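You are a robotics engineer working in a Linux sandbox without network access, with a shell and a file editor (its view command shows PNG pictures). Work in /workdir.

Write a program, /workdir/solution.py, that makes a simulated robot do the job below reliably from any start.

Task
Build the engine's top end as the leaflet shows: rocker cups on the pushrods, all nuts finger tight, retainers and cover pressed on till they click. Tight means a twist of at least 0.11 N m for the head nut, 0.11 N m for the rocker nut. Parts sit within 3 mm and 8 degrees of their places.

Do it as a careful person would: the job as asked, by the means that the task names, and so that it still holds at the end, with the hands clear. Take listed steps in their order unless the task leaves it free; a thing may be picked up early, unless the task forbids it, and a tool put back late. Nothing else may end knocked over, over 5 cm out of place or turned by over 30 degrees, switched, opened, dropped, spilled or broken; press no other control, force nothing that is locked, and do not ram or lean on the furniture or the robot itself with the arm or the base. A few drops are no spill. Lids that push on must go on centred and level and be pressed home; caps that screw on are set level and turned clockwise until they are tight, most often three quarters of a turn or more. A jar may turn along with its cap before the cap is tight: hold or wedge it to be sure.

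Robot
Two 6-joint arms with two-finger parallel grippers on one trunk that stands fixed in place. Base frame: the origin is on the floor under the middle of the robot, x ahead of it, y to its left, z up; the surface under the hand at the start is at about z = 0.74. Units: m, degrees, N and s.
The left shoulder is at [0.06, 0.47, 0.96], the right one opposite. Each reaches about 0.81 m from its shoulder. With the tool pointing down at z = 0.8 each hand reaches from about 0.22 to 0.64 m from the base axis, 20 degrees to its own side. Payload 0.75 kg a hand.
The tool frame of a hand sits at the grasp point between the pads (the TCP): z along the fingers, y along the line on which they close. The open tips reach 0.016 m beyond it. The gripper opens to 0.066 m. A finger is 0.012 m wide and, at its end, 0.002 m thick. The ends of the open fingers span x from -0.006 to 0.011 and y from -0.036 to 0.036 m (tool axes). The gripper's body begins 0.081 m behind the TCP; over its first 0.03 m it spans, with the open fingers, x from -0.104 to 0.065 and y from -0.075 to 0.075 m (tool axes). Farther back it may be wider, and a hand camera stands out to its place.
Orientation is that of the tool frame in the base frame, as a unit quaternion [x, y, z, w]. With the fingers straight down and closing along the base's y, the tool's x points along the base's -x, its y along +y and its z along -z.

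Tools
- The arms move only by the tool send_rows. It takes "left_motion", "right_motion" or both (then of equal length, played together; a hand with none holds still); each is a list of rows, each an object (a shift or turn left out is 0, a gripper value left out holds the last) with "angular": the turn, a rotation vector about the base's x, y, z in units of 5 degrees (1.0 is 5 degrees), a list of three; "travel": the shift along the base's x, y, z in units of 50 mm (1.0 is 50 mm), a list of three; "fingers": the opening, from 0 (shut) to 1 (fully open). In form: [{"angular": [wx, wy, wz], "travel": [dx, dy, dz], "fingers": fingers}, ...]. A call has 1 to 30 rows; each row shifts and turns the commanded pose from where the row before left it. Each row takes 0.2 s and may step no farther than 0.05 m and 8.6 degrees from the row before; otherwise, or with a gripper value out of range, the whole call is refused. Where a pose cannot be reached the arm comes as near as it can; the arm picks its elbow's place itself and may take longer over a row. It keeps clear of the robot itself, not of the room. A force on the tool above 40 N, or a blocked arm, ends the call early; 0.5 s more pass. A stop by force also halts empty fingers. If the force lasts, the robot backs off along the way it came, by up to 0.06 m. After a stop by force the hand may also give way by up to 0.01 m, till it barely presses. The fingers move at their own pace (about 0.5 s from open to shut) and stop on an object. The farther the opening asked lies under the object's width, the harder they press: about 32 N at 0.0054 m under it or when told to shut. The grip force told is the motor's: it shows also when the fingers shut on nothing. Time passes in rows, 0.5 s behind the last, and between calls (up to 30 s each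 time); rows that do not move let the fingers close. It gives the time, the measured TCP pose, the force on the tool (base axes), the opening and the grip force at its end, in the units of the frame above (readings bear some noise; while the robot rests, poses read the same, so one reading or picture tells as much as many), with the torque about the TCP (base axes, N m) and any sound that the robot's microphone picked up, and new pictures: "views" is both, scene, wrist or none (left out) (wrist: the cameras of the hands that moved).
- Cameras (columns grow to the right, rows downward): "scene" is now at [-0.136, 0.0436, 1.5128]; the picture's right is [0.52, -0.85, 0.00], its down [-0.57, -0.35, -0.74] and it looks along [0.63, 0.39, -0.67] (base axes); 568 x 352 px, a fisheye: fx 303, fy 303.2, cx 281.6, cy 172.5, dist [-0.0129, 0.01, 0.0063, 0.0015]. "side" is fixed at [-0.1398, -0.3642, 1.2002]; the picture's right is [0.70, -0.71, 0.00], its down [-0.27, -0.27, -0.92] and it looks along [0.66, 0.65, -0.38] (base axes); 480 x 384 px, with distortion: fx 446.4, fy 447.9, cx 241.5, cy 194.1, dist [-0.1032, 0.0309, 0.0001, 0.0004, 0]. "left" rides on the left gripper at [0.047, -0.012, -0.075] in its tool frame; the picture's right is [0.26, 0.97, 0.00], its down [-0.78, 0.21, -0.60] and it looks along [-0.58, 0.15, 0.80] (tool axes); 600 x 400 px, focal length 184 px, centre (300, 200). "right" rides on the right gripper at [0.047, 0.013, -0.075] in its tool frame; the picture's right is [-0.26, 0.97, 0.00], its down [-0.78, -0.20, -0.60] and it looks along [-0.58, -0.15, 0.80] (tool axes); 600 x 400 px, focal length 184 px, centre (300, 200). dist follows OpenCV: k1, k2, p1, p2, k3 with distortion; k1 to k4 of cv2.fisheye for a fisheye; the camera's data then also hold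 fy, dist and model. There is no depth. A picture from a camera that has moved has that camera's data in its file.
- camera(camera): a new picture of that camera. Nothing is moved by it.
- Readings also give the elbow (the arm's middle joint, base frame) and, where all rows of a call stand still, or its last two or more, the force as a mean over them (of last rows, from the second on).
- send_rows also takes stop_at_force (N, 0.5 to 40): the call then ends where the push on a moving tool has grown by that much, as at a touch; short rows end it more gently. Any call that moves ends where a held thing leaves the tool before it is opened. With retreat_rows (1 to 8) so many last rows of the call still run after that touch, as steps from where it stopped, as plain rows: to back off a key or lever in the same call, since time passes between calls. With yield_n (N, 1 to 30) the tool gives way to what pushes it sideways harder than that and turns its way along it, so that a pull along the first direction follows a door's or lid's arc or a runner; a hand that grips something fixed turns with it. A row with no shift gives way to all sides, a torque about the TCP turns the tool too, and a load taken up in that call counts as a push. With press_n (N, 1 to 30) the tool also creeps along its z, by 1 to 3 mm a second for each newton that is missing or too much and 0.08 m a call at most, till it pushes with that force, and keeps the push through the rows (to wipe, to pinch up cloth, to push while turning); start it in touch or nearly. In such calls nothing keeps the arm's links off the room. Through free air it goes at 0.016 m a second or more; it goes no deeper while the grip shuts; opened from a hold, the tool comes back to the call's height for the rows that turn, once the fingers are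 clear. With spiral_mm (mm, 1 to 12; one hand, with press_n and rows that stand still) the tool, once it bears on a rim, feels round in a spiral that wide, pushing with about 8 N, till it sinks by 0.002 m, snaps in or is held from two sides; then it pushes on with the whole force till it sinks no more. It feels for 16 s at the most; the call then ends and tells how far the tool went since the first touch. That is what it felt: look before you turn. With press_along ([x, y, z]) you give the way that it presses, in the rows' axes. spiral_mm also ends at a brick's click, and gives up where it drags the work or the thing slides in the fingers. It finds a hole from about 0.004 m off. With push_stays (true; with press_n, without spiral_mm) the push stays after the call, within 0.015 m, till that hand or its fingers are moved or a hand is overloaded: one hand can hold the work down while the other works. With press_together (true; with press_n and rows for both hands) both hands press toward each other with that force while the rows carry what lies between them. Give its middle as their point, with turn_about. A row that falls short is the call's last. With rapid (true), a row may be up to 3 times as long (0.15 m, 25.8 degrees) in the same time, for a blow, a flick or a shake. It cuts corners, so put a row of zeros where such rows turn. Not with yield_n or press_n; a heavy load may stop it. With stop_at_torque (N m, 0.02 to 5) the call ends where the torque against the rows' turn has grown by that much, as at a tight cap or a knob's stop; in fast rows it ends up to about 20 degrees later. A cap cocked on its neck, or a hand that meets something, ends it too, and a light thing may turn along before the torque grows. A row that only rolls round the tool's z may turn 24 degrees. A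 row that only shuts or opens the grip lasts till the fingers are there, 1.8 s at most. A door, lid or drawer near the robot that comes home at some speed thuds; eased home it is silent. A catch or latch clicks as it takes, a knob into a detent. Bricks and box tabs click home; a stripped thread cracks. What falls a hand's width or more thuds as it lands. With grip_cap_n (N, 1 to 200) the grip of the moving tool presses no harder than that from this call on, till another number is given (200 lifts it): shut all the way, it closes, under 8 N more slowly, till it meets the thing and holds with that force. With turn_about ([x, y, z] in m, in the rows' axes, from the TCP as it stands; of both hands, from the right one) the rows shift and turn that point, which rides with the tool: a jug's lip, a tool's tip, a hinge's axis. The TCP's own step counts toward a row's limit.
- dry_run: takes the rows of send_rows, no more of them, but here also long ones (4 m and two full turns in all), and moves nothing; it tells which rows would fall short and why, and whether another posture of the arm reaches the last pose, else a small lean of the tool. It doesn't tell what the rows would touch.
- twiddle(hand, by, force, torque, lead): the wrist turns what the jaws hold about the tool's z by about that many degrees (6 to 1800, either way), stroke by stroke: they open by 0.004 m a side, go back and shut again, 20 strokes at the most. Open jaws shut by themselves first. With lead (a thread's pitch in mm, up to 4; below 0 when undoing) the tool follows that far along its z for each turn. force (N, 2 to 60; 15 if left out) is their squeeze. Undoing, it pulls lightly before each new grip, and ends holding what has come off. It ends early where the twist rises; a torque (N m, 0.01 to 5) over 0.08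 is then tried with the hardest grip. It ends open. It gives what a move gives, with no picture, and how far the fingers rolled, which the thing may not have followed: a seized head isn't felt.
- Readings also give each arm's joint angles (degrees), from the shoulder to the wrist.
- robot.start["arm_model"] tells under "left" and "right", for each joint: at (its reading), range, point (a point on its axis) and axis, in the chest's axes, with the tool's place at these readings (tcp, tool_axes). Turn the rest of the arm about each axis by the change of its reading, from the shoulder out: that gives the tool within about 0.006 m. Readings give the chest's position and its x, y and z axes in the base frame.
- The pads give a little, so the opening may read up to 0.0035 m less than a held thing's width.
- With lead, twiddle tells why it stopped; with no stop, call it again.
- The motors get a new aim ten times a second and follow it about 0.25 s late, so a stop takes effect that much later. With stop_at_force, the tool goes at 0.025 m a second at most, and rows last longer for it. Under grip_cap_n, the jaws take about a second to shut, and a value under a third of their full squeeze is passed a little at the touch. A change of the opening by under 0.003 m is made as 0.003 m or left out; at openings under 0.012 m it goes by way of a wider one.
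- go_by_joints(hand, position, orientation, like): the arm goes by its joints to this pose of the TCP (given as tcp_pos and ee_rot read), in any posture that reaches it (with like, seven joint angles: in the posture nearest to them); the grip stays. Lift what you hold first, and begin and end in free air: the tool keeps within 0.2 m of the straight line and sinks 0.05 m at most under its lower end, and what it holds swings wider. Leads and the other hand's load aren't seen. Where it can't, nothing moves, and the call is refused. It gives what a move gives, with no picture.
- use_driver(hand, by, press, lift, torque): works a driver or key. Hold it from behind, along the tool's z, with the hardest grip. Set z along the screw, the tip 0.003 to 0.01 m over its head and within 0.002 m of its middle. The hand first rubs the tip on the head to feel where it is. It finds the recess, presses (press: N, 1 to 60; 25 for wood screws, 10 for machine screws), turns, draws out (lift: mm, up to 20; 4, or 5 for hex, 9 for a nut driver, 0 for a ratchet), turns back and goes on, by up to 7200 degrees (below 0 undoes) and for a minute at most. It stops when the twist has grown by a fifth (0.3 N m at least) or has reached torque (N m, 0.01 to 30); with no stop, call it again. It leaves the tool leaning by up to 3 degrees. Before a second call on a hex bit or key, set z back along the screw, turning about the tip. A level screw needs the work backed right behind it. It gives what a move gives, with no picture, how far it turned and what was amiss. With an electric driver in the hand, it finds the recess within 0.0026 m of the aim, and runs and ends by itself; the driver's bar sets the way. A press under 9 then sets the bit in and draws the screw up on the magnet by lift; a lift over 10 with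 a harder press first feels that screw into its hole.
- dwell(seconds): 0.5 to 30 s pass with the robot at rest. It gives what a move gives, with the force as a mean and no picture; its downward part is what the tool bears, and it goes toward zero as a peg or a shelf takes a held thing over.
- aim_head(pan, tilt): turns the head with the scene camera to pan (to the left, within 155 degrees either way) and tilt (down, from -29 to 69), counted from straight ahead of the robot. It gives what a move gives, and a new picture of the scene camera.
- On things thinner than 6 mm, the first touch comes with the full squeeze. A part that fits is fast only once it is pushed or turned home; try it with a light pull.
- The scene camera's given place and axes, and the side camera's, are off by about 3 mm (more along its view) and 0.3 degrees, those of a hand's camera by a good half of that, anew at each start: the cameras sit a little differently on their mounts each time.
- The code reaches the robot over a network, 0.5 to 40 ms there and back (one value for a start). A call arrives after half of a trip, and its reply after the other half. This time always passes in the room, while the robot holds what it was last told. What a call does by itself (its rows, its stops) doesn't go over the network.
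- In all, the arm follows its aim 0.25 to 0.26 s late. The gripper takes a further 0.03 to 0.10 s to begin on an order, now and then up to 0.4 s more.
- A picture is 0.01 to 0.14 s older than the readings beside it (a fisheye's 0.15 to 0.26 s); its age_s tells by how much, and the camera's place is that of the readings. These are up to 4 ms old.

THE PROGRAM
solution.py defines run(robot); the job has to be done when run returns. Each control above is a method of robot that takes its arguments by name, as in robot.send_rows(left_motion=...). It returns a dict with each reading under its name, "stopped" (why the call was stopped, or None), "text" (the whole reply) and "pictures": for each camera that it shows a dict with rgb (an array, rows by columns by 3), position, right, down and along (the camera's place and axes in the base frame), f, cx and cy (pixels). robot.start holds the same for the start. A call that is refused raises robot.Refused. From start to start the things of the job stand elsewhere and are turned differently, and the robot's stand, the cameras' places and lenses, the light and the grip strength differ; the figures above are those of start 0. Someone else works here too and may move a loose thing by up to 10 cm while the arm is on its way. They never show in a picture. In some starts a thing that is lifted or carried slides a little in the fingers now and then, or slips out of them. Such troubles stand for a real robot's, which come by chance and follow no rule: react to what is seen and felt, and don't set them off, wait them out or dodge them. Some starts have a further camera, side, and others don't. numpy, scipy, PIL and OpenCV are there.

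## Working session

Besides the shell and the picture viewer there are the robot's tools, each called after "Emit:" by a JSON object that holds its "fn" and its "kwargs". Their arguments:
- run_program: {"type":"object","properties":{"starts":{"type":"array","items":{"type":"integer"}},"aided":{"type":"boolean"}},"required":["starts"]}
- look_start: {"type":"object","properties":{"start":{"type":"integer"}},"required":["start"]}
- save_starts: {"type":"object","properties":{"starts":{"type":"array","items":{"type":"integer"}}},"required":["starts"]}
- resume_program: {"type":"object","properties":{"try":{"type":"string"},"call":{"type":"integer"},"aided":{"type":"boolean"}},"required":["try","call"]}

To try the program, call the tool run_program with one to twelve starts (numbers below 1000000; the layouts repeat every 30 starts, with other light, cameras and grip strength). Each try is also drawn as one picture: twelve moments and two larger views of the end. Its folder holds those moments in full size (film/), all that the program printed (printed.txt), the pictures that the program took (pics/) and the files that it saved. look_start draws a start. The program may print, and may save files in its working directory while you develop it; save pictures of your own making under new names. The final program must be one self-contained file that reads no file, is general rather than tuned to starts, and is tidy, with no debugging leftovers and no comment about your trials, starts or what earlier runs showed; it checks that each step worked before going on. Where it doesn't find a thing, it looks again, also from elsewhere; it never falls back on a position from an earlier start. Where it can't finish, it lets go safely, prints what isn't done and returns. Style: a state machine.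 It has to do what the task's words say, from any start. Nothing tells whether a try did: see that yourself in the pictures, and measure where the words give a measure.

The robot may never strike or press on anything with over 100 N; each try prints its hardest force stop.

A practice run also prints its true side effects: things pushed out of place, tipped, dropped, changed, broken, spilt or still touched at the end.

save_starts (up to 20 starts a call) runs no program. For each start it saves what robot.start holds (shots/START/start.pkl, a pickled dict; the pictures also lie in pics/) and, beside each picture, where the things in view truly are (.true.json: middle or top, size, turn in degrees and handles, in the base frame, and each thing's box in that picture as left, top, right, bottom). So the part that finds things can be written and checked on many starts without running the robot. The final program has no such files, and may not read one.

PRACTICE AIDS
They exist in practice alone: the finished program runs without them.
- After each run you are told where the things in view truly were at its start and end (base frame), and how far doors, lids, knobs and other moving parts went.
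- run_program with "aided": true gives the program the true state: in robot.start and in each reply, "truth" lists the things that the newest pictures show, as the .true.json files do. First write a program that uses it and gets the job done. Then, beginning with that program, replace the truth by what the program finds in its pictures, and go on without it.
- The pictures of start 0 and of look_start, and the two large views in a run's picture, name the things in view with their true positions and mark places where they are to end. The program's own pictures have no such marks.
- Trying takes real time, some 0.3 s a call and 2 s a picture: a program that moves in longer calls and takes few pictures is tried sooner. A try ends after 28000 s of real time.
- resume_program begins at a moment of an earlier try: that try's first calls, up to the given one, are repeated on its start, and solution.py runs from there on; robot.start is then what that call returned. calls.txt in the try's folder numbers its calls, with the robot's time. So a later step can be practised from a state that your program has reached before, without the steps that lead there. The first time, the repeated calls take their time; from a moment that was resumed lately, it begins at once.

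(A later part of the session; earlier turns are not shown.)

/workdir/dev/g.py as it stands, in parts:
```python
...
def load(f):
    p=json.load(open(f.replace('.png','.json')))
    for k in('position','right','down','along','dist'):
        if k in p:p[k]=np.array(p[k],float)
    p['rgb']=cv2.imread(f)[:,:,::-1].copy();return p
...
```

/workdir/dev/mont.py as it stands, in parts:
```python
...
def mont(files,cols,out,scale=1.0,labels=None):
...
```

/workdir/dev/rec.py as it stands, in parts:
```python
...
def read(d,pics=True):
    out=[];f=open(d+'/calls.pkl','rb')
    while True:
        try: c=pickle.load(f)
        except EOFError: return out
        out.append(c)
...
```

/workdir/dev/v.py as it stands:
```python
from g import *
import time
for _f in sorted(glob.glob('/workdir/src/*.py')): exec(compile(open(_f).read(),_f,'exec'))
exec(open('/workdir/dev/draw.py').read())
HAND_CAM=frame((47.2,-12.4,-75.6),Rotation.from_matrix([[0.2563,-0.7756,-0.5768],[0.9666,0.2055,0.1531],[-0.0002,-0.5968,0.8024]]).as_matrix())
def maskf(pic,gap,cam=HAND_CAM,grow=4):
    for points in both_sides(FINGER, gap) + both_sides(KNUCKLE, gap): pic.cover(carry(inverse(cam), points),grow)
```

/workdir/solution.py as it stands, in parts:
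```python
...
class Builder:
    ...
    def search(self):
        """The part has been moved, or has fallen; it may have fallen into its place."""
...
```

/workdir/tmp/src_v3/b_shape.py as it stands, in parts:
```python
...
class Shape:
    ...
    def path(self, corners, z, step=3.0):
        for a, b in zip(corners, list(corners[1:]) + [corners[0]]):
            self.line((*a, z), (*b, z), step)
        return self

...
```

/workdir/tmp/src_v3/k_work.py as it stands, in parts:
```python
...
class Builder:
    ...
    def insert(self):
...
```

View /workdir/runs/077_start172/film.png

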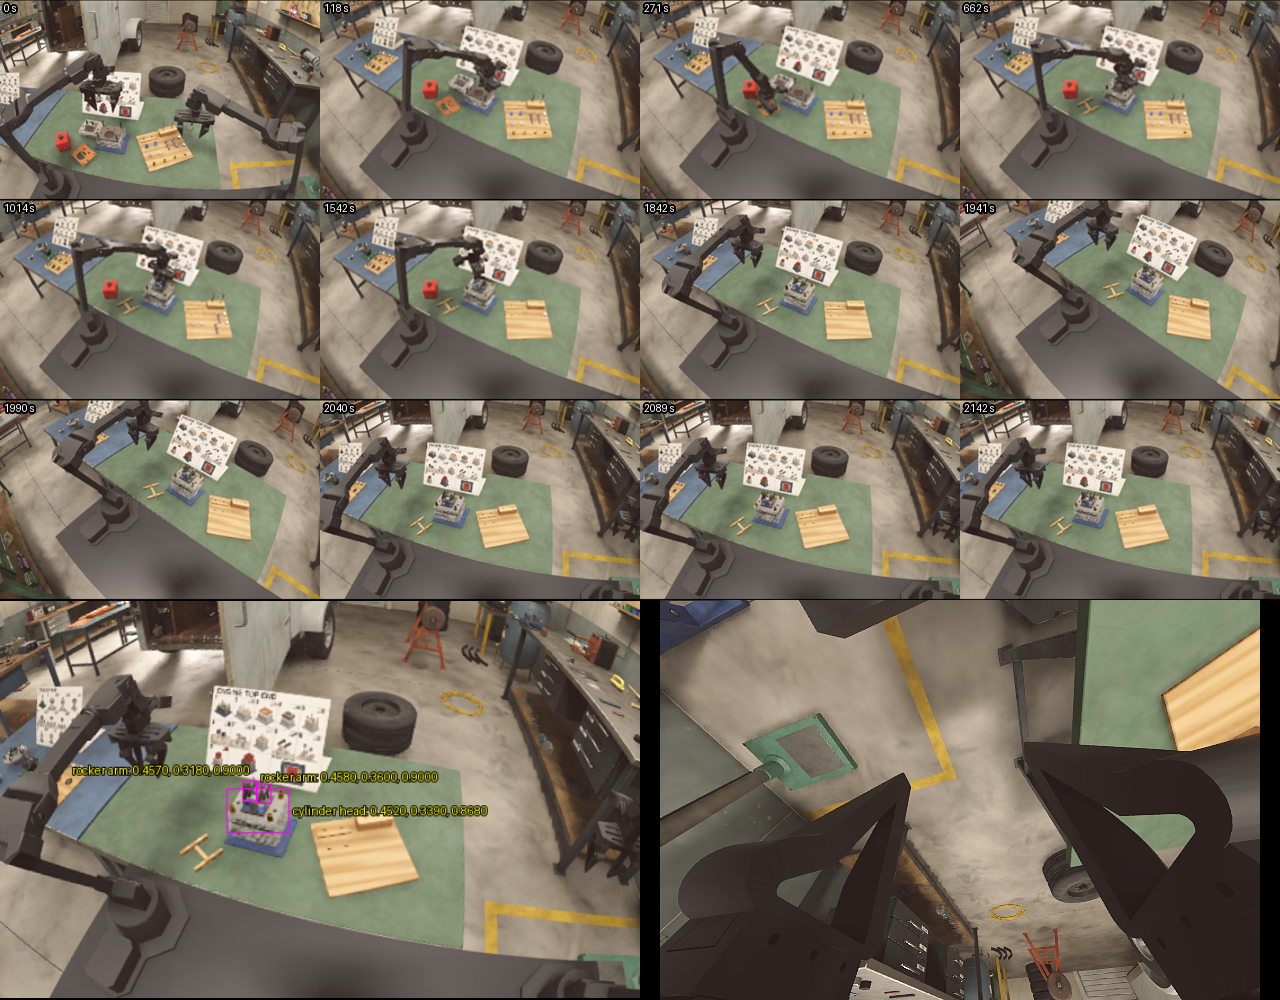

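```bash
cd /workdir && cat dev/h.py && ls runs/077_start172 && head -c 1500 runs/077_start172/calls.txt && cat dev/tr.py dev/rec.py dev/mont.py
```

```text
"""Development harness: logging, checkpoints."""
import os
for _k in ('OMP_NUM_THREADS','OPENBLAS_NUM_THREADS'): os.environ[_k]='1'
from v import *
from rec import *
import v as _v, io, re, sys
np.set_printoptions(suppress=True,linewidth=200,precision=2)
KINDS={k.name:k for k in vars(_v).values() if isinstance(k,Kind)}
LOG=[None]
def log(*a):
    if LOG[0] is None: LOG[0]=open('log.txt','w')
    print(*a,file=LOG[0],flush=True)
QUIET=[False];NOTES=[]
def both(*a):
    if sys.exc_info()[0] and issubclass(sys.exc_info()[0],ValueError): log(traceback.format_exc())
    log('!!',*a)
    if not QUIET[0]: print(*a)
    elif not re.search('DROP|let fall',str(a[0])): NOTES.append('['+str(a[0])[:40]+']')
_v.print=both
class P(pickle.Pickler):
    def persistent_id(s,o):
        if isinstance(o,Kind): return 'k'+o.name
        if isinstance(o,(Rec,Play)): return 'robot'
        if isinstance(o,Picture): return 'none'
        if isinstance(o,Shape):
            for k in KINDS.values():
                if k.shape is o: return 's'+k.name
        if isinstance(o,np.ndarray) and o.ndim==3 and o.dtype==np.uint8: return 'none'
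def save(b,tag=''):
    with open('ck_%04d_%.2f.pkl'%(b.robot.n,b.hand.arm.reply['t']),'wb') as f: P(f).dump((b,b.robot.n))
def restore(path,robot):
    class U(pickle.Unpickler):
        def persistent_load(s,i): return robot if i=='robot' else None if i=='none' else KINDS[i[1:]] if i[0]=='k' else KINDS[i[1:]].shape
    b,robot.n=U(open(path,'rb')).load();return upgrade(b)
def begin(robot):
    robot=Rec(robot)
    if robot.start['t']>1:
        c=glob.glob('/workdir/runs/*_start%s/ck_*.pkl'%os.getcwd().split('start')[-1]);c=[f for f in c if abs(float(f.split('_')[-1][:-4])-robot.start['t'])<12]
        for f in sorted(c,reverse=True):
            b=restore(f,robot)
            if np.abs(np.array(b.hand.arm.reply['left_joint angles'])-robot.start['left_joint angles']).max()<1.2:
                both('resumed',f);b.arm.__dict__.setdefault('commanded',b.arm.chain.pose(b.arm.aim));robot.base=robot.n;robot._put('resumed',{},f)
                [setattr(j,'idle',getattr(j,'idle',[])) or setattr(j,'strokes',getattr(j,'strokes',0)) for j in b.jobs];b.hand.picture=Picture(robot.start['pictures']['left']);b.world.mask_fingers(b.hand.picture,b.arm.gap);return b
        raise SystemExit('no checkpoint')
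    return Builder(robot)
def pose6(p): return '%s %s'%(p[:3,3].round(1),(spin_vector(p[:3,:3])/DEG).round(1))
def state(hand):
    r=hand.arm.reply
    return 'F%s gap %.1f/%.0fN'%(np.array(r['left_ft_force']).round(0).astype(int),hand.arm.gap,r['left_grasp_force'])
def sups(w): return ' '.join('%s:%.2f'%(t.kind.name.replace(' ','')[:7],t.support) for t in w.things if t.watched and t.support is not None)
def extra(r):
    keep=[l for l in r['text'].split('\n') if not re.match(r'(t|(left|right) joints allow.*|stops so far.*|(left|right)_mean force|left_\w+( angles)?|right_\w+( angles)?|chest \w+|head pan, tilt|truth)\s*:',l)]
    return ' | '.join(keep)[:300]
B=[None]
def off():
    b=B[0]
    if b is None or b.job is None: return ''
    o=b.offset()
    return 'OFF '+pose6(o) if norm(o[:2,3])<15 else ''
def wrap_method(cls,name):
    f=getattr(cls,name)
    def g(s,*a,**k):
        r=f(s,*a,**k);w=s.world
        e=''
        if a and isinstance(a[0],np.ndarray) and a[0].shape==(4,4):
            d=difference(w.tool(),a[0]);e='err %s %s'%((carry(w.tool(),(0,0,TIP))-carry(a[0],(0,0,TIP))).round(1),(d[3:]/DEG).round(1))
        look=k.get('look',name in('travel','look'))
        log(' ',s.robot.n,'t%.0f'%s.arm.reply['t'],name,e,state(s),sups(w) if look else '',('held %s %.0f'%(s.held.pose[:3,3].round(1),180-lean(s.held.pose)/DEG)) if s.held and look else '',off() if look else '')
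        return r
    setattr(cls,name,g)
for n in('line','travel','fingers','look'): wrap_method(Hand,n)
_take=Arm.take
def take(s,reply):
    e=extra(reply) if 'text' in reply and reply is not s.robot.start else ''
    if e: log('    >>',s.robot.n,e)
    return _take(s,reply)
Arm.take=take
_roll=Arm.roll
def roll(s,angle,*a,**k):
    q=s.q[5];r=_roll(s,angle,*a,**k);b=B[0];e=''
    if b and s.reply.get('truth'):
        p=b.seat();t=[t for t in s.reply['truth'] if t['name']==b.job.kind.name and np.hypot(t['centre'][0]*1000-p[0,3],t['centre'][1]*1000-p[1,3])<20]
        if t: e='true %s %s'%(t[0]['yaw'],t[0]['centre'][2])
    log(' ',s.robot.n,'t%.0f roll %.0f>%.0f tw %.2f'%(s.reply['t'],q/DEG,s.q[5]/DEG,s.twist()),state(b.hand) if b else '',e);return r
Arm.roll=roll
_note=Hand.note
def note(s,look):
    _note(s,look)
    if look and sys._getframe(1).f_code.co_name=='screw': log(' ',s.robot.n,'seen',sups(s.world),off(),'miss',(difference(s.world.tool(),B[0].over_nut())*[1,1,1,57,57,57]).round(1))
Hand.note=note
_slip=World.allow_slip
def slip(s,pic,thing,shapes):
    p=thing.pose;_slip(s,pic,thing,shapes)
    if p is not thing.pose: log('    SLIP',pose6(thing.pose@inverse(p)),(thing.pose[:3,3]-p[:3,3]).round(1))
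World.allow_slip=slip
_find=Scene.find
def find(s,*a,**k):
    t=time.process_time();r=_find(s,*a,**k);NOTES.append('%.2f/%d'%(r[1],lean(r[0])/DEG) if r[0] is not None else '-');log('    found %.2f'%r[1],pose6(r[0])+' lean %.0f'%(lean(r[0])/DEG) if r[0] is not None else '','%.0fs'%(time.process_time()-t));return r
Scene.find=find
_study=World.study
def study(s,pic,gap):
    _study(s,pic,gap)
    if B[0]:
        back=inverse(s.camera());sh=s.shapes()
        uv=[pic.project(carry(back@s.pose(t),pic.outline(sh[t],back@s.pose(t),s.screens(t,sh))[0])).astype(np.float32) for t in sh]
        pickle.dump((uv,[t.kind.name for t in sh],cv2.imencode('.jpg',pic.rgb[:,:,::-1],[1,95])[1]),open('ov_%04d.pkl'%B[0].robot.n,'wb'))
World.study=study
_spot=_v.choose_spot
def spot(*a):
    t=time.process_time();r=_spot(*a);held=r[0]@a[1].pose;NOTES.append('set');log('    spot tool lean %.0f'%(180-lean(r[0])/DEG),'part lean %.0f'%(lean(held)/DEG),'settles',pose6(r[1]),'%.0fs'%(time.process_time()-t));return r
_v.choose_spot=spot
def upgrade(b):
    """old checkpoints"""
    b.hand.__dict__.setdefault('grip_gap',b.arm.gap if b.hand.held else 0.)
    b.world.__dict__.setdefault('shunned',[]);b.scout.__dict__.setdefault('table',WORK_AREA[(WORK_AREA[:,1]>-130)&(WORK_AREA[:,0]>200)])
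    for t in b.world.things: t.__dict__.setdefault('least',SEEN)
    for j in b.jobs: j.__dict__.setdefault('refuted',[]);j.__dict__.setdefault('until',j.stop);j.__dict__.setdefault('felt',False)
    if b.job and b.job.home is None: b.job.home=b.world.pose(b.job.thing)
    g=getattr(b,'grip',None)
    if g is not None and not hasattr(g,'serves'): b.grip=Grip(g.kind,g.yaw,g.tilt,g.roll,g.rake)
    if not hasattr(b.scout,'ground'):
        pts=np.concatenate([carry(b.world.pose(t),t.kind.skin)[:,:2] for t in b.world.things if t.kind.tints and t.kind is not LEAFLET or t.kind is STAND]).astype(np.float32)
        hull=cv2.convexHull(pts);b.scout.ground=np.array([p for p in WORK_AREA[::2] if cv2.pointPolygonTest(hull,p[:2],True)>22])
    return b
def go(b,until=None):
    B[0]=b;t0=time.process_time();last=None
    while b.state:
        if b.state!='survey' and b.robot.n!=last and b.state in('approach','carry','insert','start_nut','recover','search','tighten','press','check','regrip'): save(b);last=b.robot.n
        st=b.state;log('==',b.robot.n,st,b.job.kind.name if b.job else '','left',len(b.jobs),'tries',b.job.tries if b.job else 0,'cpu %.0f'%(time.process_time()-t0))
        b.step()
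        if b.state=='recover' and b.hand.has_lost_hold():
            r=b.robot.camera(camera='scene');key=b.job.kind.name.split()[-1]
            both('DROP',b.job.kind.name,'at',b.robot.n,'t',b.arm.reply['t'],pose6(b.world.pose(b.job.thing)),'home',pose6(b.job.home),[(t['centre'],t.get('size'),t.get('yaw')) for t in r.get('truth',[]) if t['name'].endswith(key) or key=='rocker' and t['name']=='rocker arm'])
        if st=='approach' and getattr(b,'grip',None): g=b.grip;log('    %s yaw %.0f tilt %.0f rake %.0f'%(type(g).__name__,g.yaw/DEG,g.tilt/DEG,getattr(g,'rake',0)),(b.arm.q/DEG).round(0),pose6(b.world.pose(b.job.thing)))
        if until and until(b): save(b);break
def run(robot): go(begin(robot))
calls.txt
film
film.png
pics
printed.txt
solution.py
1 3.4 s send_rows
2 4.2 s go_by_joints
3 7.5 s send_rows
4 8.8 s aim_head
5 25.2 s camera
6 28.2 s send_rows
7 28.2 s camera
8 33.5 s send_rows
9 37.8 s send_rows
10 43.0 s send_rows
11 46.7 s send_rows
12 51.4 s send_rows
13 53.4 s send_rows
14 55.4 s send_rows
15 56.9 s send_rows
16 58.2 s send_rows
17 59.3 s send_rows
18 61.7 s send_rows
19 67.5 s send_rows
20 70.3 s send_rows
21 71.9 s send_rows
22 73.4 s send_rows
23 75.1 s send_rows
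24 76.9 s send_rows
25 78.4 s send_rows
26 79.9 s send_rows
27 81.9 s send_rows
28 84.0 s send_rows
29 90.8 s send_rows
30 92.8 s send_rows
31 94.7 s send_rows
32 95.7 s send_rows
33 98.1 s send_rows
34 101.7 s send_rows
35 104.3 s send_rows
36 105.8 s send_rows
37 107.3 s send_rows
38 109.0 s send_rows
39 110.8 s send_rows
40 112.3 s send_rows
41 113.8 s send_rows
42 115.9 s send_rows
43 117.9 s send_rows
44 124.0 s send_rows
45 126.0 s send_rows
46 127.8 s send_rows
47 129.1 s send_rows
48 131.4 s send_rows
49 133.2 s send_rows
50 135.9 s send_rows
51 137.6 s send_rows
52 139.2 s send_rows
53 141.4 s send_rows
54 142.7 s send_rows
55 145.8 s send_rows
56 160.0 s send_rows
57 162.0 s send_rows
58 163.7 s send_rows
59 165.0 s send_rows
60 167.4 s send_rows
61 169.2 s send_rows
62 171.9 s send_rows
63 173.2 s send_rows
64 175.4 s send_rows
65 176.8 s send_rows
66 179.8 s send_rows
67 193.2 s send_rows
68 195.0 s send_rows
69 196.7 s send_rows
70 197.9 s send_rows
71 200.3 s send_rows
72 202.1 s send_rows
73 204.7 s send_rows
74 206.3 s send_r"""tr.py run name a b: the truth of a thing per call"""
import sys,glob
from rec import *
d=glob.glob('/workdir/runs/'+sys.argv[1])[0];c=read(d);base=0
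if c[1][0]=='resumed': base=int(c[1][2].split('ck_')[1][:4])-1
for i,(n,k,r) in enumerate(c):
    i+=base
    if int(sys.argv[3])<=i<=int(sys.argv[4]) and isinstance(r,dict) and r.get('truth'):
        print(i,[{a:b for a,b in t.items() if a not in('box','name','boxes')} if len(sys.argv)>5 else (t['centre'],t.get('yaw')) for t in r['truth'] if sys.argv[2] in t['name']])
"""Development only: records calls, so that a try can be gone through again offline."""
import pickle,os,time,traceback,glob,json,cv2,numpy as np
class Rec:
    def __init__(s,robot):
        s._r=robot;s.start=robot.start;s.Refused=robot.Refused;s.n=0;s._f=open('calls.pkl','wb');s._put('start',{},robot.start)
    def _put(s,name,kw,r):
        if isinstance(r,dict):
            r=dict(r);r['pictures']={k:{**p,'rgb':cv2.imencode('.png',np.asarray(p['rgb']),[cv2.IMWRITE_PNG_COMPRESSION,1])[1]} for k,p in (r.get('pictures') or {}).items()}
        pickle.dump((name,kw,r),s._f);s._f.flush()
    def __getattr__(s,name):
        def call(**kw):
            s.n+=1
            try: r=getattr(s._r,name)(**kw)
            except s.Refused as e: s._put(name,kw,str(e));raise
            s._put(name,kw,r);s.last=r;return r
        return call
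def read(d,pics=True):
    out=[];f=open(d+'/calls.pkl','rb')
    while True:
        try: c=pickle.load(f)
        except EOFError: return out
        out.append(c)
def unpack(r):
    return {**r,'pictures':{k:{**p,'rgb':cv2.imdecode(p['rgb'],1)} for k,p in r['pictures'].items()}}
class End(BaseException): pass
class Play:
    class Refused(Exception): pass
    def __init__(s,d,upto=10**9): s.c=read(d);s.start=unpack(s.c[0][2]);s.n=0;s.upto=upto
    def __getattr__(s,name):
        def call(**kw):
            s.n+=1
            if s.n>=len(s.c) or s.n>s.upto: raise End
            nm,k,r=s.c[s.n]
            if nm!=name: print('DIVERGED',s.n,nm,name);raise End
            if isinstance(r,str): raise s.Refused(r)
            s.last=unpack(r);return s.last
        return call
import sys,cv2,numpy as np
def mont(files,cols,out,scale=1.0,labels=None):
    ims=[cv2.imread(f) if isinstance(f,str) else f for f in files]
    h=max(i.shape[0] for i in ims);w=max(i.shape[1] for i in ims)
    rows=(len(ims)+cols-1)//cols
    M=np.zeros((rows*h,cols*w,3),np.uint8)
    for k,i in enumerate(ims):
        M[k//cols*h:k//cols*h+i.shape[0],k%cols*w:k%cols*w+i.shape[1]]=i
        if labels: cv2.putText(M,str(labels[k]),(k%cols*w+4,k//cols*h+16),0,0.55,(0,255,255),1)
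    if scale!=1: M=cv2.resize(M,None,fx=scale,fy=scale,interpolation=cv2.INTER_CUBIC if scale>1 else cv2.INTER_AREA)
    cv2.imwrite(out,M)
if __name__=='__main__':
    mont(sys.argv[4:],int(sys.argv[2]),sys.argv[1],float(sys.argv[3]),[f.split('/')[-1] for f in sys.argv[4:]])
```

```bash
cd /workdir && awk '$2>1530 && $2<1680' runs/077_start172/calls.txt; ls runs/077_start172/pics | wc -l; ls runs/077_start172/pics | tail -400 | head -150 | tr '\n' ' '; ls runs/077_start172/film; cat runs/077_start172/printed.txt
```

```text
625 1533.9 s send_rows
626 1538.5 s send_rows
627 1539.9 s send_rows
628 1541.3 s send_rows
629 1542.4 s send_rows
630 1547.2 s send_rows
631 1551.8 s send_rows
632 1553.2 s send_rows
633 1554.4 s send_rows
634 1558.4 s send_rows
635 1563.0 s send_rows
636 1564.3 s send_rows
637 1565.7 s send_rows
638 1566.8 s send_rows
639 1569.9 s send_rows
640 1570.6 s go_by_joints
641 1573.6 s send_rows
642 1574.8 s send_rows
643 1575.9 s send_rows
644 1577.1 s send_rows
645 1578.2 s send_rows
646 1579.3 s send_rows
647 1580.5 s send_rows
648 1581.6 s send_rows
649 1582.8 s send_rows
650 1583.9 s send_rows
651 1585.1 s send_rows
652 1585.8 s send_rows
653 1588.0 s send_rows
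654 1595.0 s send_rows
655 1597.9 s send_rows
656 1599.8 s send_rows
657 1601.9 s send_rows
658 1602.9 s send_rows
659 1605.3 s send_rows
660 1611.9 s send_rows
661 1614.8 s send_rows
662 1616.8 s send_rows
663 1618.5 s send_rows
664 1620.6 s send_rows
665 1622.6 s send_rows
666 1626.2 s send_rows
667 1628.1 s send_rows
668 1630.2 s send_rows
669 1631.4 s send_rows
670 1634.2 s send_rows
671 1638.4 s send_rows
672 1640.0 s send_rows
673 1641.1 s send_rows
674 1645.1 s send_rows
675 1649.3 s send_rows
676 1650.9 s send_rows
677 1652.0 s send_rows
678 1656.0 s send_rows
679 1661.0 s send_rows
680 1662.4 s send_rows
681 1663.6 s send_rows
682 1667.6 s send_rows
683 1671.5 s send_rows
684 1673.1 s send_rows
685 1674.4 s send_rows
686 1675.5 s send_rows
687 1679.5 s send_rows
1220
627_left.json 627_left.png 628_left.json 628_left.png 630_left.json 630_left.png 631_left.json 631_left.png 632_left.json 632_left.png 633_left.json 633_left.png 635_left.json 635_left.png 636_left.json 636_left.png 637_left.json 637_left.png 638_left.json 638_left.png 639_left.json 639_left.png 640_left.json 640_left.png 641_left.json 641_left.png 643_left.json 643_left.png 644_left.json 644_left.png 645_left.json 645_left.png 646_left.json 646_left.png 647_left.json 647_left.png 648_left.json 648_left.png 650_left.json 650_left.png 651_left.json 651_left.png 652_left.json 652_left.png 653_left.json 653_left.png 655_left.json 655_left.png 657_left.json 657_left.png 658_left.json 658_left.png 659_left.json 659_left.png 660_left.json 660_left.png 663_left.json 663_left.png 664_left.json 664_left.png 665_left.json 665_left.png 666_left.json 666_left.png 669_left.json 669_left.png 670_left.json 670_left.png 671_left.json 671_left.png 674_left.json 674_left.png 675_left.json 675_left.png 676_left.json 676_left.png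 677_left.json 677_left.png 680_left.json 680_left.png 681_left.json 681_left.png 684_left.json 684_left.png 685_left.json 685_left.png 686_left.json 686_left.png 690_left.json 690_left.png 691_left.json 691_left.png 694_left.json 694_left.png 695_left.json 695_left.png 696_left.json 696_left.png 700_left.json 700_left.png 712_left.json 712_left.png 714_left.json 714_left.png 715_left.json 715_left.png 716_left.json 716_left.png 718_left.json 718_left.png 719_left.json 719_left.png 720_left.json 720_left.png 721_left.json 721_left.png 722_left.json 722_left.png 724_left.json 724_left.png 725_left.json 725_left.png 727_left.json 727_left.png 728_left.json 728_left.png 731_left.json 731_left.png 732_left.json 732_left.png 735_left.json 735_left.png 736_left.json 736_left.png 739_left.json 739_left.png 740_left.json 740_left.png 743_left.json 743_left.png 744_left.json 744_left.png 745_left.json 745_left.png 748_left.json 748_left.png 749_left.json 749_left.png 750_left.json 750_left.png 00_0s.png
01_118s.png
02_271s.png
03_662s.png
04_1014s.png
05_1542s.png
06_1842s.png
07_1941s.png
08_1990s.png
09_2040s.png
10_2089s.png
11_2142s.png
carry: the cover has left the fingers
search: the cover is nowhere to be seen
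search: the cover is nowhere to be seen
search: the cover is nowhere to be seen
search: the cover is nowhere to be seen
search: the cover is nowhere to be seen
search: the cover is nowhere to be seen
search: the cover is nowhere to be seen
search: the cover is nowhere to be seen
Not done: cover
```

```bash
cd /workdir && python3 - <<'E'
import glob,json
fs=sorted(glob.glob('runs/077_start172/pics/*_left.json'),key=lambda f:int(f.split('/')[-1].split('_')[0]))
import numpy as np
for f in fs:
    n=int(f.split('/')[-1].split('_')[0])
    if 555<=n<=605:
        d=json.load(open(f));print(n,np.round(d['position'],3),{k:v for k,v in d.items() if k in('t','time')})
print(d.keys())
E
sed -n 690,720p runs/077_start172/calls.txt
```

```text
555 [0.489 0.091 0.936] {}
556 [0.487 0.09  0.938] {}
557 [0.487 0.085 0.909] {}
558 [0.487 0.086 0.909] {}
559 [0.487 0.087 0.908] {}
561 [0.486 0.087 0.957] {}
562 [0.416 0.35  1.042] {}
563 [0.414 0.352 1.026] {}
564 [0.414 0.353 1.027] {}
565 [0.415 0.352 1.021] {}
566 [0.416 0.352 1.019] {}
567 [0.415 0.352 1.018] {}
568 [0.416 0.354 1.014] {}
569 [0.415 0.353 1.013] {}
570 [0.416 0.352 1.01 ] {}
571 [0.416 0.354 1.002] {}
573 [0.415 0.354 0.991] {}
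574 [0.415 0.354 0.979] {}
575 [0.414 0.353 0.966] {}
576 [0.414 0.353 0.954] {}
577 [0.416 0.353 0.945] {}
579 [0.416 0.353 0.987] {}
580 [0.5   0.049 0.94 ] {}
581 [0.501 0.049 0.917] {}
582 [0.501 0.049 0.885] {}
583 [0.5   0.049 0.886] {}
584 [0.501 0.047 0.887] {}
586 [0.501 0.046 0.943] {}
588 [0.533 0.387 1.017] {}
589 [0.532 0.39  1.005] {}
590 [0.532 0.389 1.002] {}
591 [0.531 0.389 0.998] {}
592 [0.53  0.389 0.998] {}
593 [0.534 0.389 0.997] {}
594 [0.531 0.39  1.02 ] {}
595 [0.531 0.389 1.005] {}
596 [0.531 0.388 1.001] {}
597 [0.532 0.388 0.998] {}
598 [0.531 0.389 0.996] {}
599 [0.532 0.389 0.99 ] {}
600 [0.532 0.389 0.99 ] {}
601 [0.531 0.389 0.979] {}
602 [0.532 0.388 0.965] {}
604 [0.531 0.388 0.952] {}
605 [0.531 0.388 0.939] {}
dict_keys(['position', 'right', 'down', 'along', 'f', 'cx', 'cy', 'age_s'])
690 1686.8 s send_rows
691 1688.1 s send_rows
692 1689.3 s send_rows
693 1693.3 s send_rows
694 1697.8 s send_rows
695 1699.2 s send_rows
696 1700.6 s send_rows
697 1701.7 s send_rows
698 1705.7 s send_rows
699 1710.3 s send_rows
700 1711.5 s send_rows
701 1714.4 s send_rows
702 1715.2 s go_by_joints
703 1718.1 s send_rows
704 1719.6 s send_rows
705 1720.7 s send_rows
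706 1721.8 s send_rows
707 1723.0 s send_rows
708 1724.1 s send_rows
709 1725.3 s send_rows
710 1726.4 s send_rows
711 1727.5 s send_rows
712 1728.7 s send_rows
713 1730.0 s send_rows
714 1732.2 s send_rows
715 1739.1 s send_rows
716 1741.0 s send_rows
717 1743.0 s send_rows
718 1744.6 s send_rows
719 1746.9 s send_rows
720 1749.6 s send_rows
```

```bash
cd /workdir && python3 - <<'E'
import glob,json
fs=sorted(glob.glob('runs/077_start172/pics/*_left.json'),key=lambda f:int(f.split('/')[-1].split('_')[0]))
import numpy as np
for f in fs:
    n=int(f.split('/')[-1].split('_')[0])
    if 712<=n<=735:
        d=json.load(open(f));print(n,np.round(d['position'],3))
E
sed -n 720,730p runs/077_start172/calls.txt; cd runs/077_start172/pics; python3 /workdir/dev/mont.py /workdir/tmp/m.png 3 0.7 714_left.png 715_left.png 718_left.png 719_left.png 720_left.png 721_left.png 722_left.png 724_left.png 725_left.png
```

```text
712 [0.462 0.313 1.036]
714 [0.481 0.039 0.84 ]
715 [0.483 0.037 0.816]
716 [0.482 0.036 0.8  ]
718 [0.482 0.037 0.827]
719 [0.371 0.309 0.985]
720 [0.369 0.31  0.967]
721 [0.368 0.31  0.961]
722 [0.368 0.31  0.96 ]
724 [0.367 0.31  0.987]
725 [0.411 0.307 1.047]
727 [0.411 0.309 1.025]
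728 [0.411 0.309 1.006]
731 [0.498 0.293 1.001]
732 [0.498 0.293 1.004]
735 [0.496 0.288 1.007]
720 1749.6 s send_rows
721 1750.4 s go_by_joints
722 1751.1 s go_by_joints
723 1752.3 s send_rows
724 1754.4 s send_rows
725 1756.8 s send_rows
726 1761.5 s send_rows
727 1768.6 s send_rows
728 1770.3 s send_rows
729 1774.7 s send_rows
730 1777.5 s send_rows
```

View /workdir/tmp/m.png

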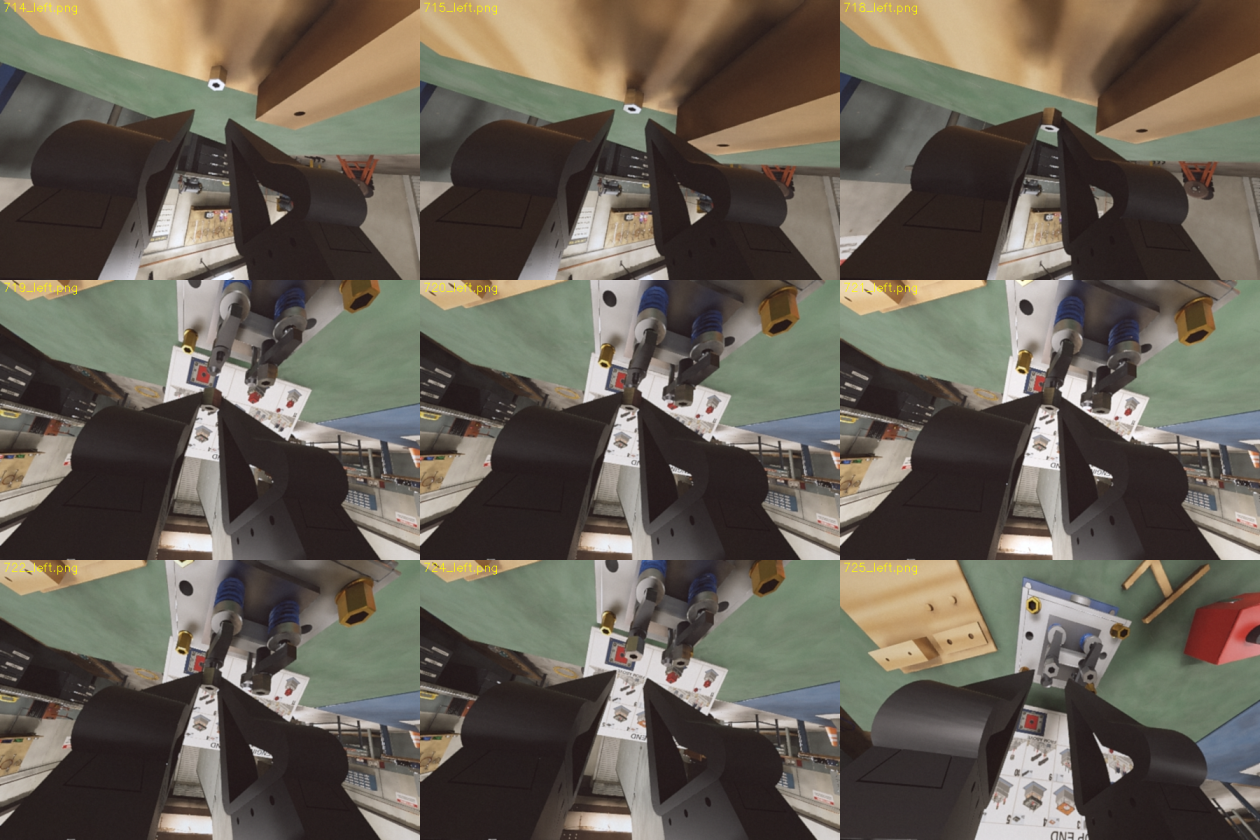

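```bash
cd /workdir && python3 - <<'E'
import glob,json
fs=sorted(glob.glob('runs/077_start172/pics/*_left.json'),key=lambda f:int(f.split('/')[-1].split('_')[0]))
import numpy as np
for f in fs:
    n=int(f.split('/')[-1].split('_')[0])
    if 755<=n<=800:
        d=json.load(open(f));print(n,np.round(d['position'],3),end='; ')
E
sed -n 762,790p runs/077_start172/calls.txt | tr '\n' ';'
```

```text
755 [0.497 0.29  1.002]; 756 [0.496 0.29  1.   ]; 759 [0.495 0.291 1.001]; 764 [0.485 0.28  1.002]; 765 [0.485 0.28  1.   ]; 775 [0.474 0.274 1.033]; 776 [0.329 0.603 0.95 ]; 777 [0.329 0.601 0.923]; 778 [0.329 0.6   0.906]; 780 [0.329 0.599 0.934]; 781 [0.331 0.601 1.099]; 785 [0.33  0.601 1.135]; 786 [0.328 0.59  1.028]; 787 [0.396 0.584 1.027]; 789 [0.316 0.656 1.024]; 790 [0.453 0.596 1.026]; 791 [0.4   0.696 1.025]; 792 [0.281 0.69  1.026]; 793 [0.21  0.579 1.026]; 794 [0.254 0.488 1.025]; 795 [0.381 0.495 1.026]; 762 1858.9 s send_rows;763 1866.1 s send_rows;764 1867.8 s send_rows;765 1872.2 s send_rows;766 1875.0 s send_rows;767 1877.8 s send_rows;768 1880.6 s send_rows;769 1883.5 s send_rows;770 1886.4 s send_rows;771 1890.0 s send_rows;772 1891.2 s aim_head;773 1892.5 s aim_head;774 1894.0 s aim_head;775 1894.9 s go_by_joints;776 1895.8 s send_rows;777 1897.0 s send_rows;778 1901.0 s send_rows;779 1903.2 s send_rows;780 1907.8 s send_rows;781 1914.9 s send_rows;782 1916.6 s send_rows;783 1921.0 s send_rows;784 1923.9 s send_rows;785 1926.7 s send_rows;786 1929.5 s send_rows;787 1932.3 s send_rows;788 1935.2 s send_rows;789 1938.7 s send_rows;790 1939.9 s aim_head;
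```

```bash
cd /workdir/runs/077_start172/pics; python3 /workdir/dev/mont.py /workdir/tmp/m.png 3 0.7 776_left.png 777_left.png 778_left.png 780_left.png 781_left.png 785_left.png 786_left.png 787_left.png 789_left.png; sed -n 742,762p ../calls.txt | tr '\n' ';'
```

```text
742 1803.3 s send_rows;743 1805.5 s send_rows;744 1810.2 s send_rows;745 1817.3 s send_rows;746 1819.0 s send_rows;747 1823.4 s send_rows;748 1826.2 s send_rows;749 1829.0 s send_rows;750 1831.8 s send_rows;751 1834.6 s send_rows;752 1837.5 s send_rows;753 1841.0 s send_rows;754 1842.2 s aim_head;755 1843.5 s aim_head;756 1845.0 s aim_head;757 1845.9 s go_by_joints;758 1846.9 s send_rows;759 1848.0 s send_rows;760 1852.1 s send_rows;761 1854.2 s send_rows;762 1858.9 s send_rows;
```

View /workdir/tmp/m.png

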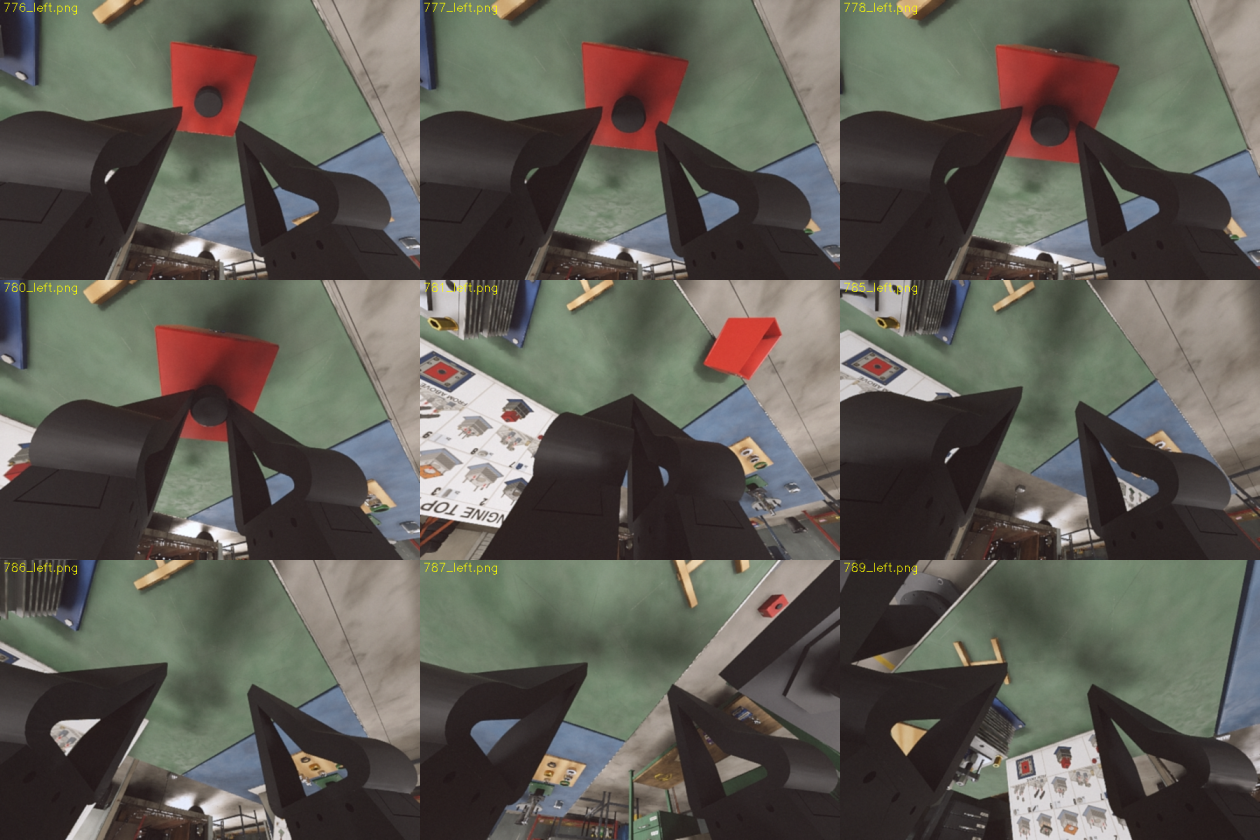

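```bash
cd /workdir && python3 - <<'E'
import sys;sys.path.insert(0,'dev')
from mont import mont
import cv2,glob
ds=sorted(glob.glob('runs/077_start*'))
ims=[cv2.resize(cv2.imread(d+'/film.png')[660:900,110:430],None,fx=1.25,fy=1.25,interpolation=cv2.INTER_CUBIC) for d in ds]
mont(ims,4,'tmp/m.png',1.0,[d[-3:] for d in ds])
E
```

```text
(no output)
```

View /workdir/tmp/m.png

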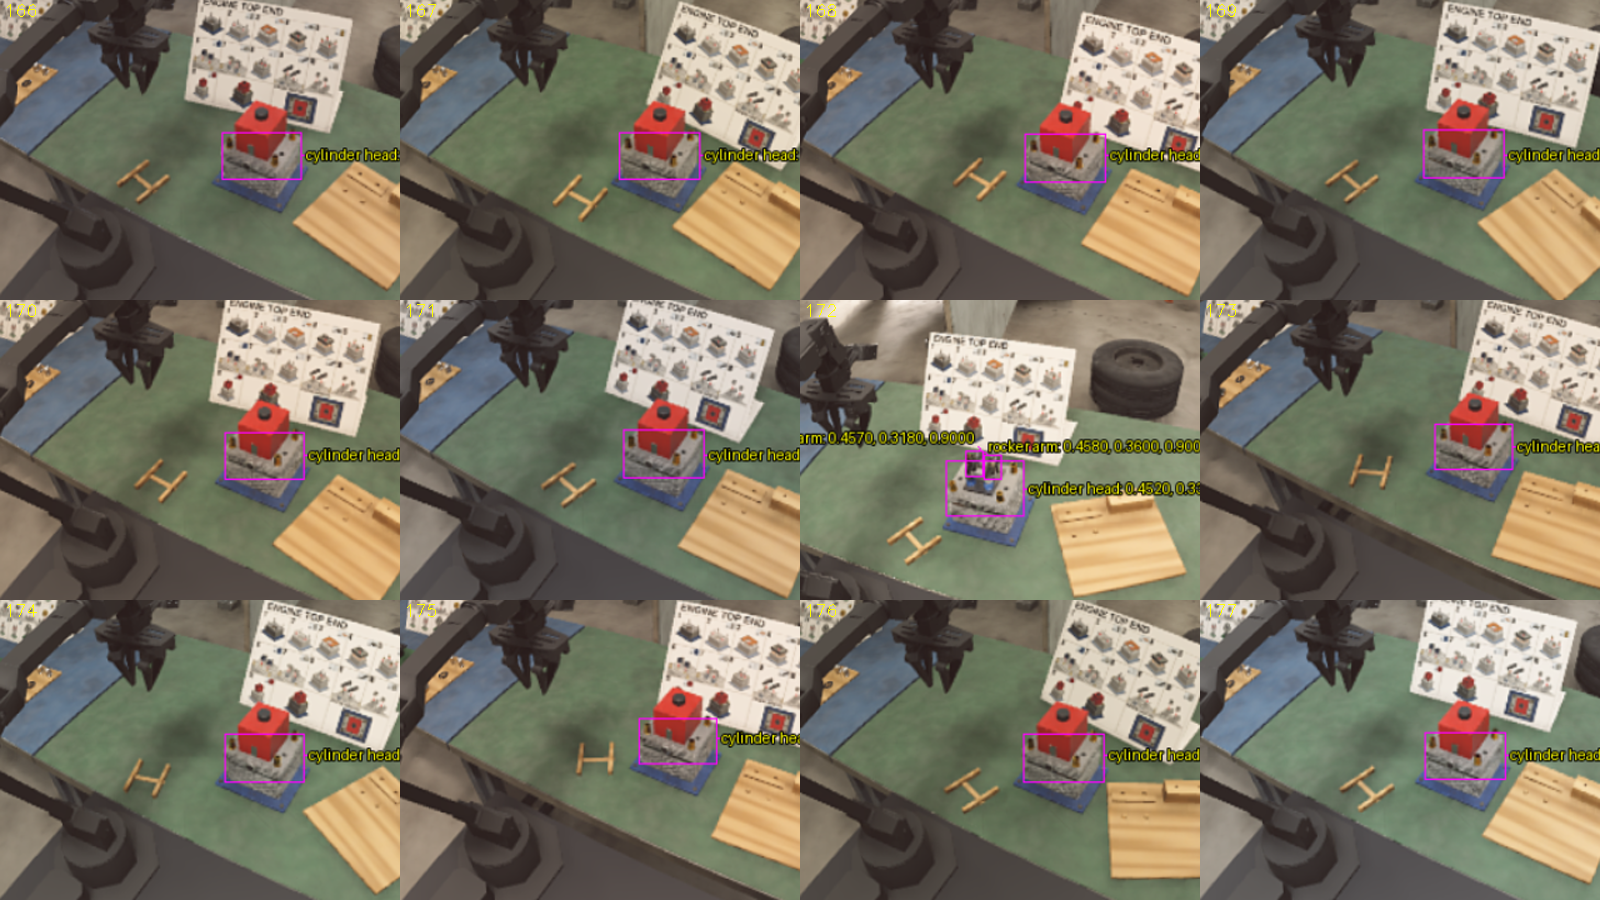

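```bash
cd /workdir && python3 - <<'E'
import glob,re,collections,os
rows=collections.defaultdict(list)
for d in sorted(glob.glob('runs/*_start*')):
    try: s=open(d+'/solution.py').read();p=open(d+'/printed.txt').read()
    except: continue
    m=re.search(r'from (\w+) import run',s);kind=m.group(1) if m else 'final'
    run=d.split('/')[1][:3]
    lost=re.findall(r'(\w+): the ([\w ]+) has left the fingers',p)
    rows[run,kind].append((d.split('start')[-1],lost,'is built' in p))
for (run,kind),v in rows.items():
    if kind in('final','h') and any(b for _,_,b in v):
        print(run,kind,len(v),sum(b for _,_,b in v),[(s,[a[0][0]+':'+a[1] for a in l]) for s,l,_ in v if l])
E
```

```text
034 h 1 1 []
035 h 8 3 []
037 h 8 5 [('63', ['c:rocker']), ('65', ['c:retainer', 'c:rocker nut']), ('66', ['l:head nut'])]
038 final 2 2 []
042 h 1 1 []
043 h 1 1 []
046 h 8 8 []
050 h 12 10 [('78', ['l:head', 'c:rocker', 'l:cover']), ('85', ['c:cover']), ('87', ['c:retainer', 'c:cover'])]
051 h 12 10 []
056 h 12 12 [('101', ['c:head nut']), ('103', ['c:head']), ('105', ['c:retainer'])]
058 h 12 11 [('113', ['c:gasket', 'c:rocker']), ('114', ['c:head nut', 'r:head nut']), ('116', ['c:head', 'c:cover'])]
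072 final 12 12 [('127', ['c:spring']), ('133', ['i:spring'])]
073 final 12 11 [('137', ['c:rocker nut']), ('138', ['l:rocker']), ('142', ['l:head']), ('144', ['c:gasket']), ('145', ['c:head'])]
077 final 12 11 [('167', ['c:head']), ('172', ['c:cover']), ('175', ['c:head nut']), ('177', ['c:cover'])]
```

```bash
cd /workdir && grep -h "DROP cover" runs/05*/printed.txt | cut -c1-260; for d in runs/058_start116 runs/050_start85 runs/050_start87 runs/050_start78; do echo $d; tail -2 $d/printed.txt | cut -c1-200; done; python3 - <<'E'
import glob,json,numpy as np
for f in sorted(glob.glob('/workdir/shots/*/pics/000_scene.true.json'),key=lambda f:int(f.split('/')[3]))[:30]:
    t=json.load(open(f));t=t if isinstance(t,list) else t.get('things',t)
    o={x['name']:x for x in t}
    print(f.split('/')[3],[(k[:6],np.round(o[k].get('centre',o[k].get('middle')),2)[:2].tolist()) for k in o if any(w in k for w in('cover','gasket','cylinder head','block','leaflet'))])
E
```

```text
DROP cover at 632 t 1488.8 [321.5 663.9 768.9] [   0.2    0.  -119.9] home [321.8 663.6 739.6] [   0.1   -0.2 -119.9] []
DROP cover at 647 t 1505.5 [510.7 701.5 939.8] [ -0.8  -0.1 -88.2] home [527.1 712.9 738.5] [  0.7   0.4 -87. ] []
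DROP cover at 565 t 1350.3 [371.  757.2 886. ] [ -0.5  -0.1 -67. ] home [364.8 754.2 739.2] [  0.2   0.1 -66.8] []
DROP cover at 612 t 1433.4 [360.8 651.2 944.6] [  -0.9   -0.2 -125. ] home [356.3 659.3 738.8] [   0.1    0.2 -125.6] []
runs/058_start116
search: the cover is nowhere to be seen
Not done: cover
runs/050_start85
DROP cover at 647 t 1505.5 [510.7 701.5 939.8] [ -0.8  -0.1 -88.2] home [527.1 712.9 738.5] [  0.7   0.4 -87. ] []
The top end is built.
runs/050_start87
DROP cover at 565 t 1350.3 [371.  757.2 886. ] [ -0.5  -0.1 -67. ] home [364.8 754.2 739.2] [  0.2   0.1 -66.8] []
The top end is built.
runs/050_start78
DROP cover at 632 t 1488.8 [321.5 663.9 768.9] [   0.2    0.  -119.9] home [321.8 663.6 739.6] [   0.1   -0.2 -119.9] []
The top end is built.
0 [('copper', [0.36, 0.53]), ('cylind', [0.53, 0.54])]
1 [('copper', [0.36, 0.59]), ('cylind', [0.53, 0.54])]
2 [('copper', [0.33, 0.58]), ('cylind', [0.5, 0.53])]
3 [('copper', [0.43, 0.56]), ('cylind', [0.59, 0.57])]
4 [('copper', [0.32, 0.48]), ('cylind', [0.53, 0.51])]
5 [('copper', [0.3, 0.5]), ('cylind', [0.5, 0.54])]
6 [('copper', [0.32, 0.54]), ('cylind', [0.49, 0.54])]
7 [('copper', [0.31, 0.48]), ('cylind', [0.52, 0.57])]
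8 [('copper', [0.3, 0.49]), ('cylind', [0.51, 0.55])]
9 [('copper', [0.34, 0.53]), ('cylind', [0.52, 0.57])]
10 [('copper', [0.33, 0.51]), ('cylind', [0.51, 0.57])]
11 [('copper', [0.36, 0.56]), ('cylind', [0.53, 0.58])]
12 [('copper', [0.24, 0.54]), ('cylind', [0.43, 0.64])]
13 [('copper', [0.33, 0.5]), ('cylind', [0.53, 0.56])]
14 [('copper', [0.38, 0.55]), ('cylind', [0.56, 0.56])]
15 [('copper', [0.31, 0.54]), ('cylind', [0.54, 0.57])]
16 [('copper', [0.3, 0.58]), ('cylind', [0.51, 0.57])]
17 [('copper', [0.31, 0.47]), ('cylind', [0.5, 0.52])]
18 [('copper', [0.35, 0.52]), ('cylind', [0.52, 0.56])]
19 [('copper', [0.31, 0.56]), ('cylind', [0.5, 0.57])]
20 [('copper', [0.32, 0.55]), ('cylind', [0.49, 0.55])]
21 [('copper', [0.32, 0.52]), ('cylind', [0.47, 0.56])]
22 [('copper', [0.33, 0.48]), ('cylind', [0.52, 0.5])]
23 [('copper', [0.37, 0.55]), ('cylind', [0.6, 0.52])]
24 [('copper', [0.32, 0.58]), ('cylind', [0.51, 0.57])]
25 [('copper', [0.42, 0.52]), ('cylind', [0.58, 0.53])]
26 [('copper', [0.32, 0.5]), ('cylind', [0.5, 0.59])]
27 [('copper', [0.31, 0.52]), ('cylind', [0.53, 0.57])]
28 [('copper', [0.31, 0.46]), ('cylind', [0.54, 0.53])]
29 [('copper', [0.31, 0.55]), ('cylind', [0.54, 0.54])]
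```

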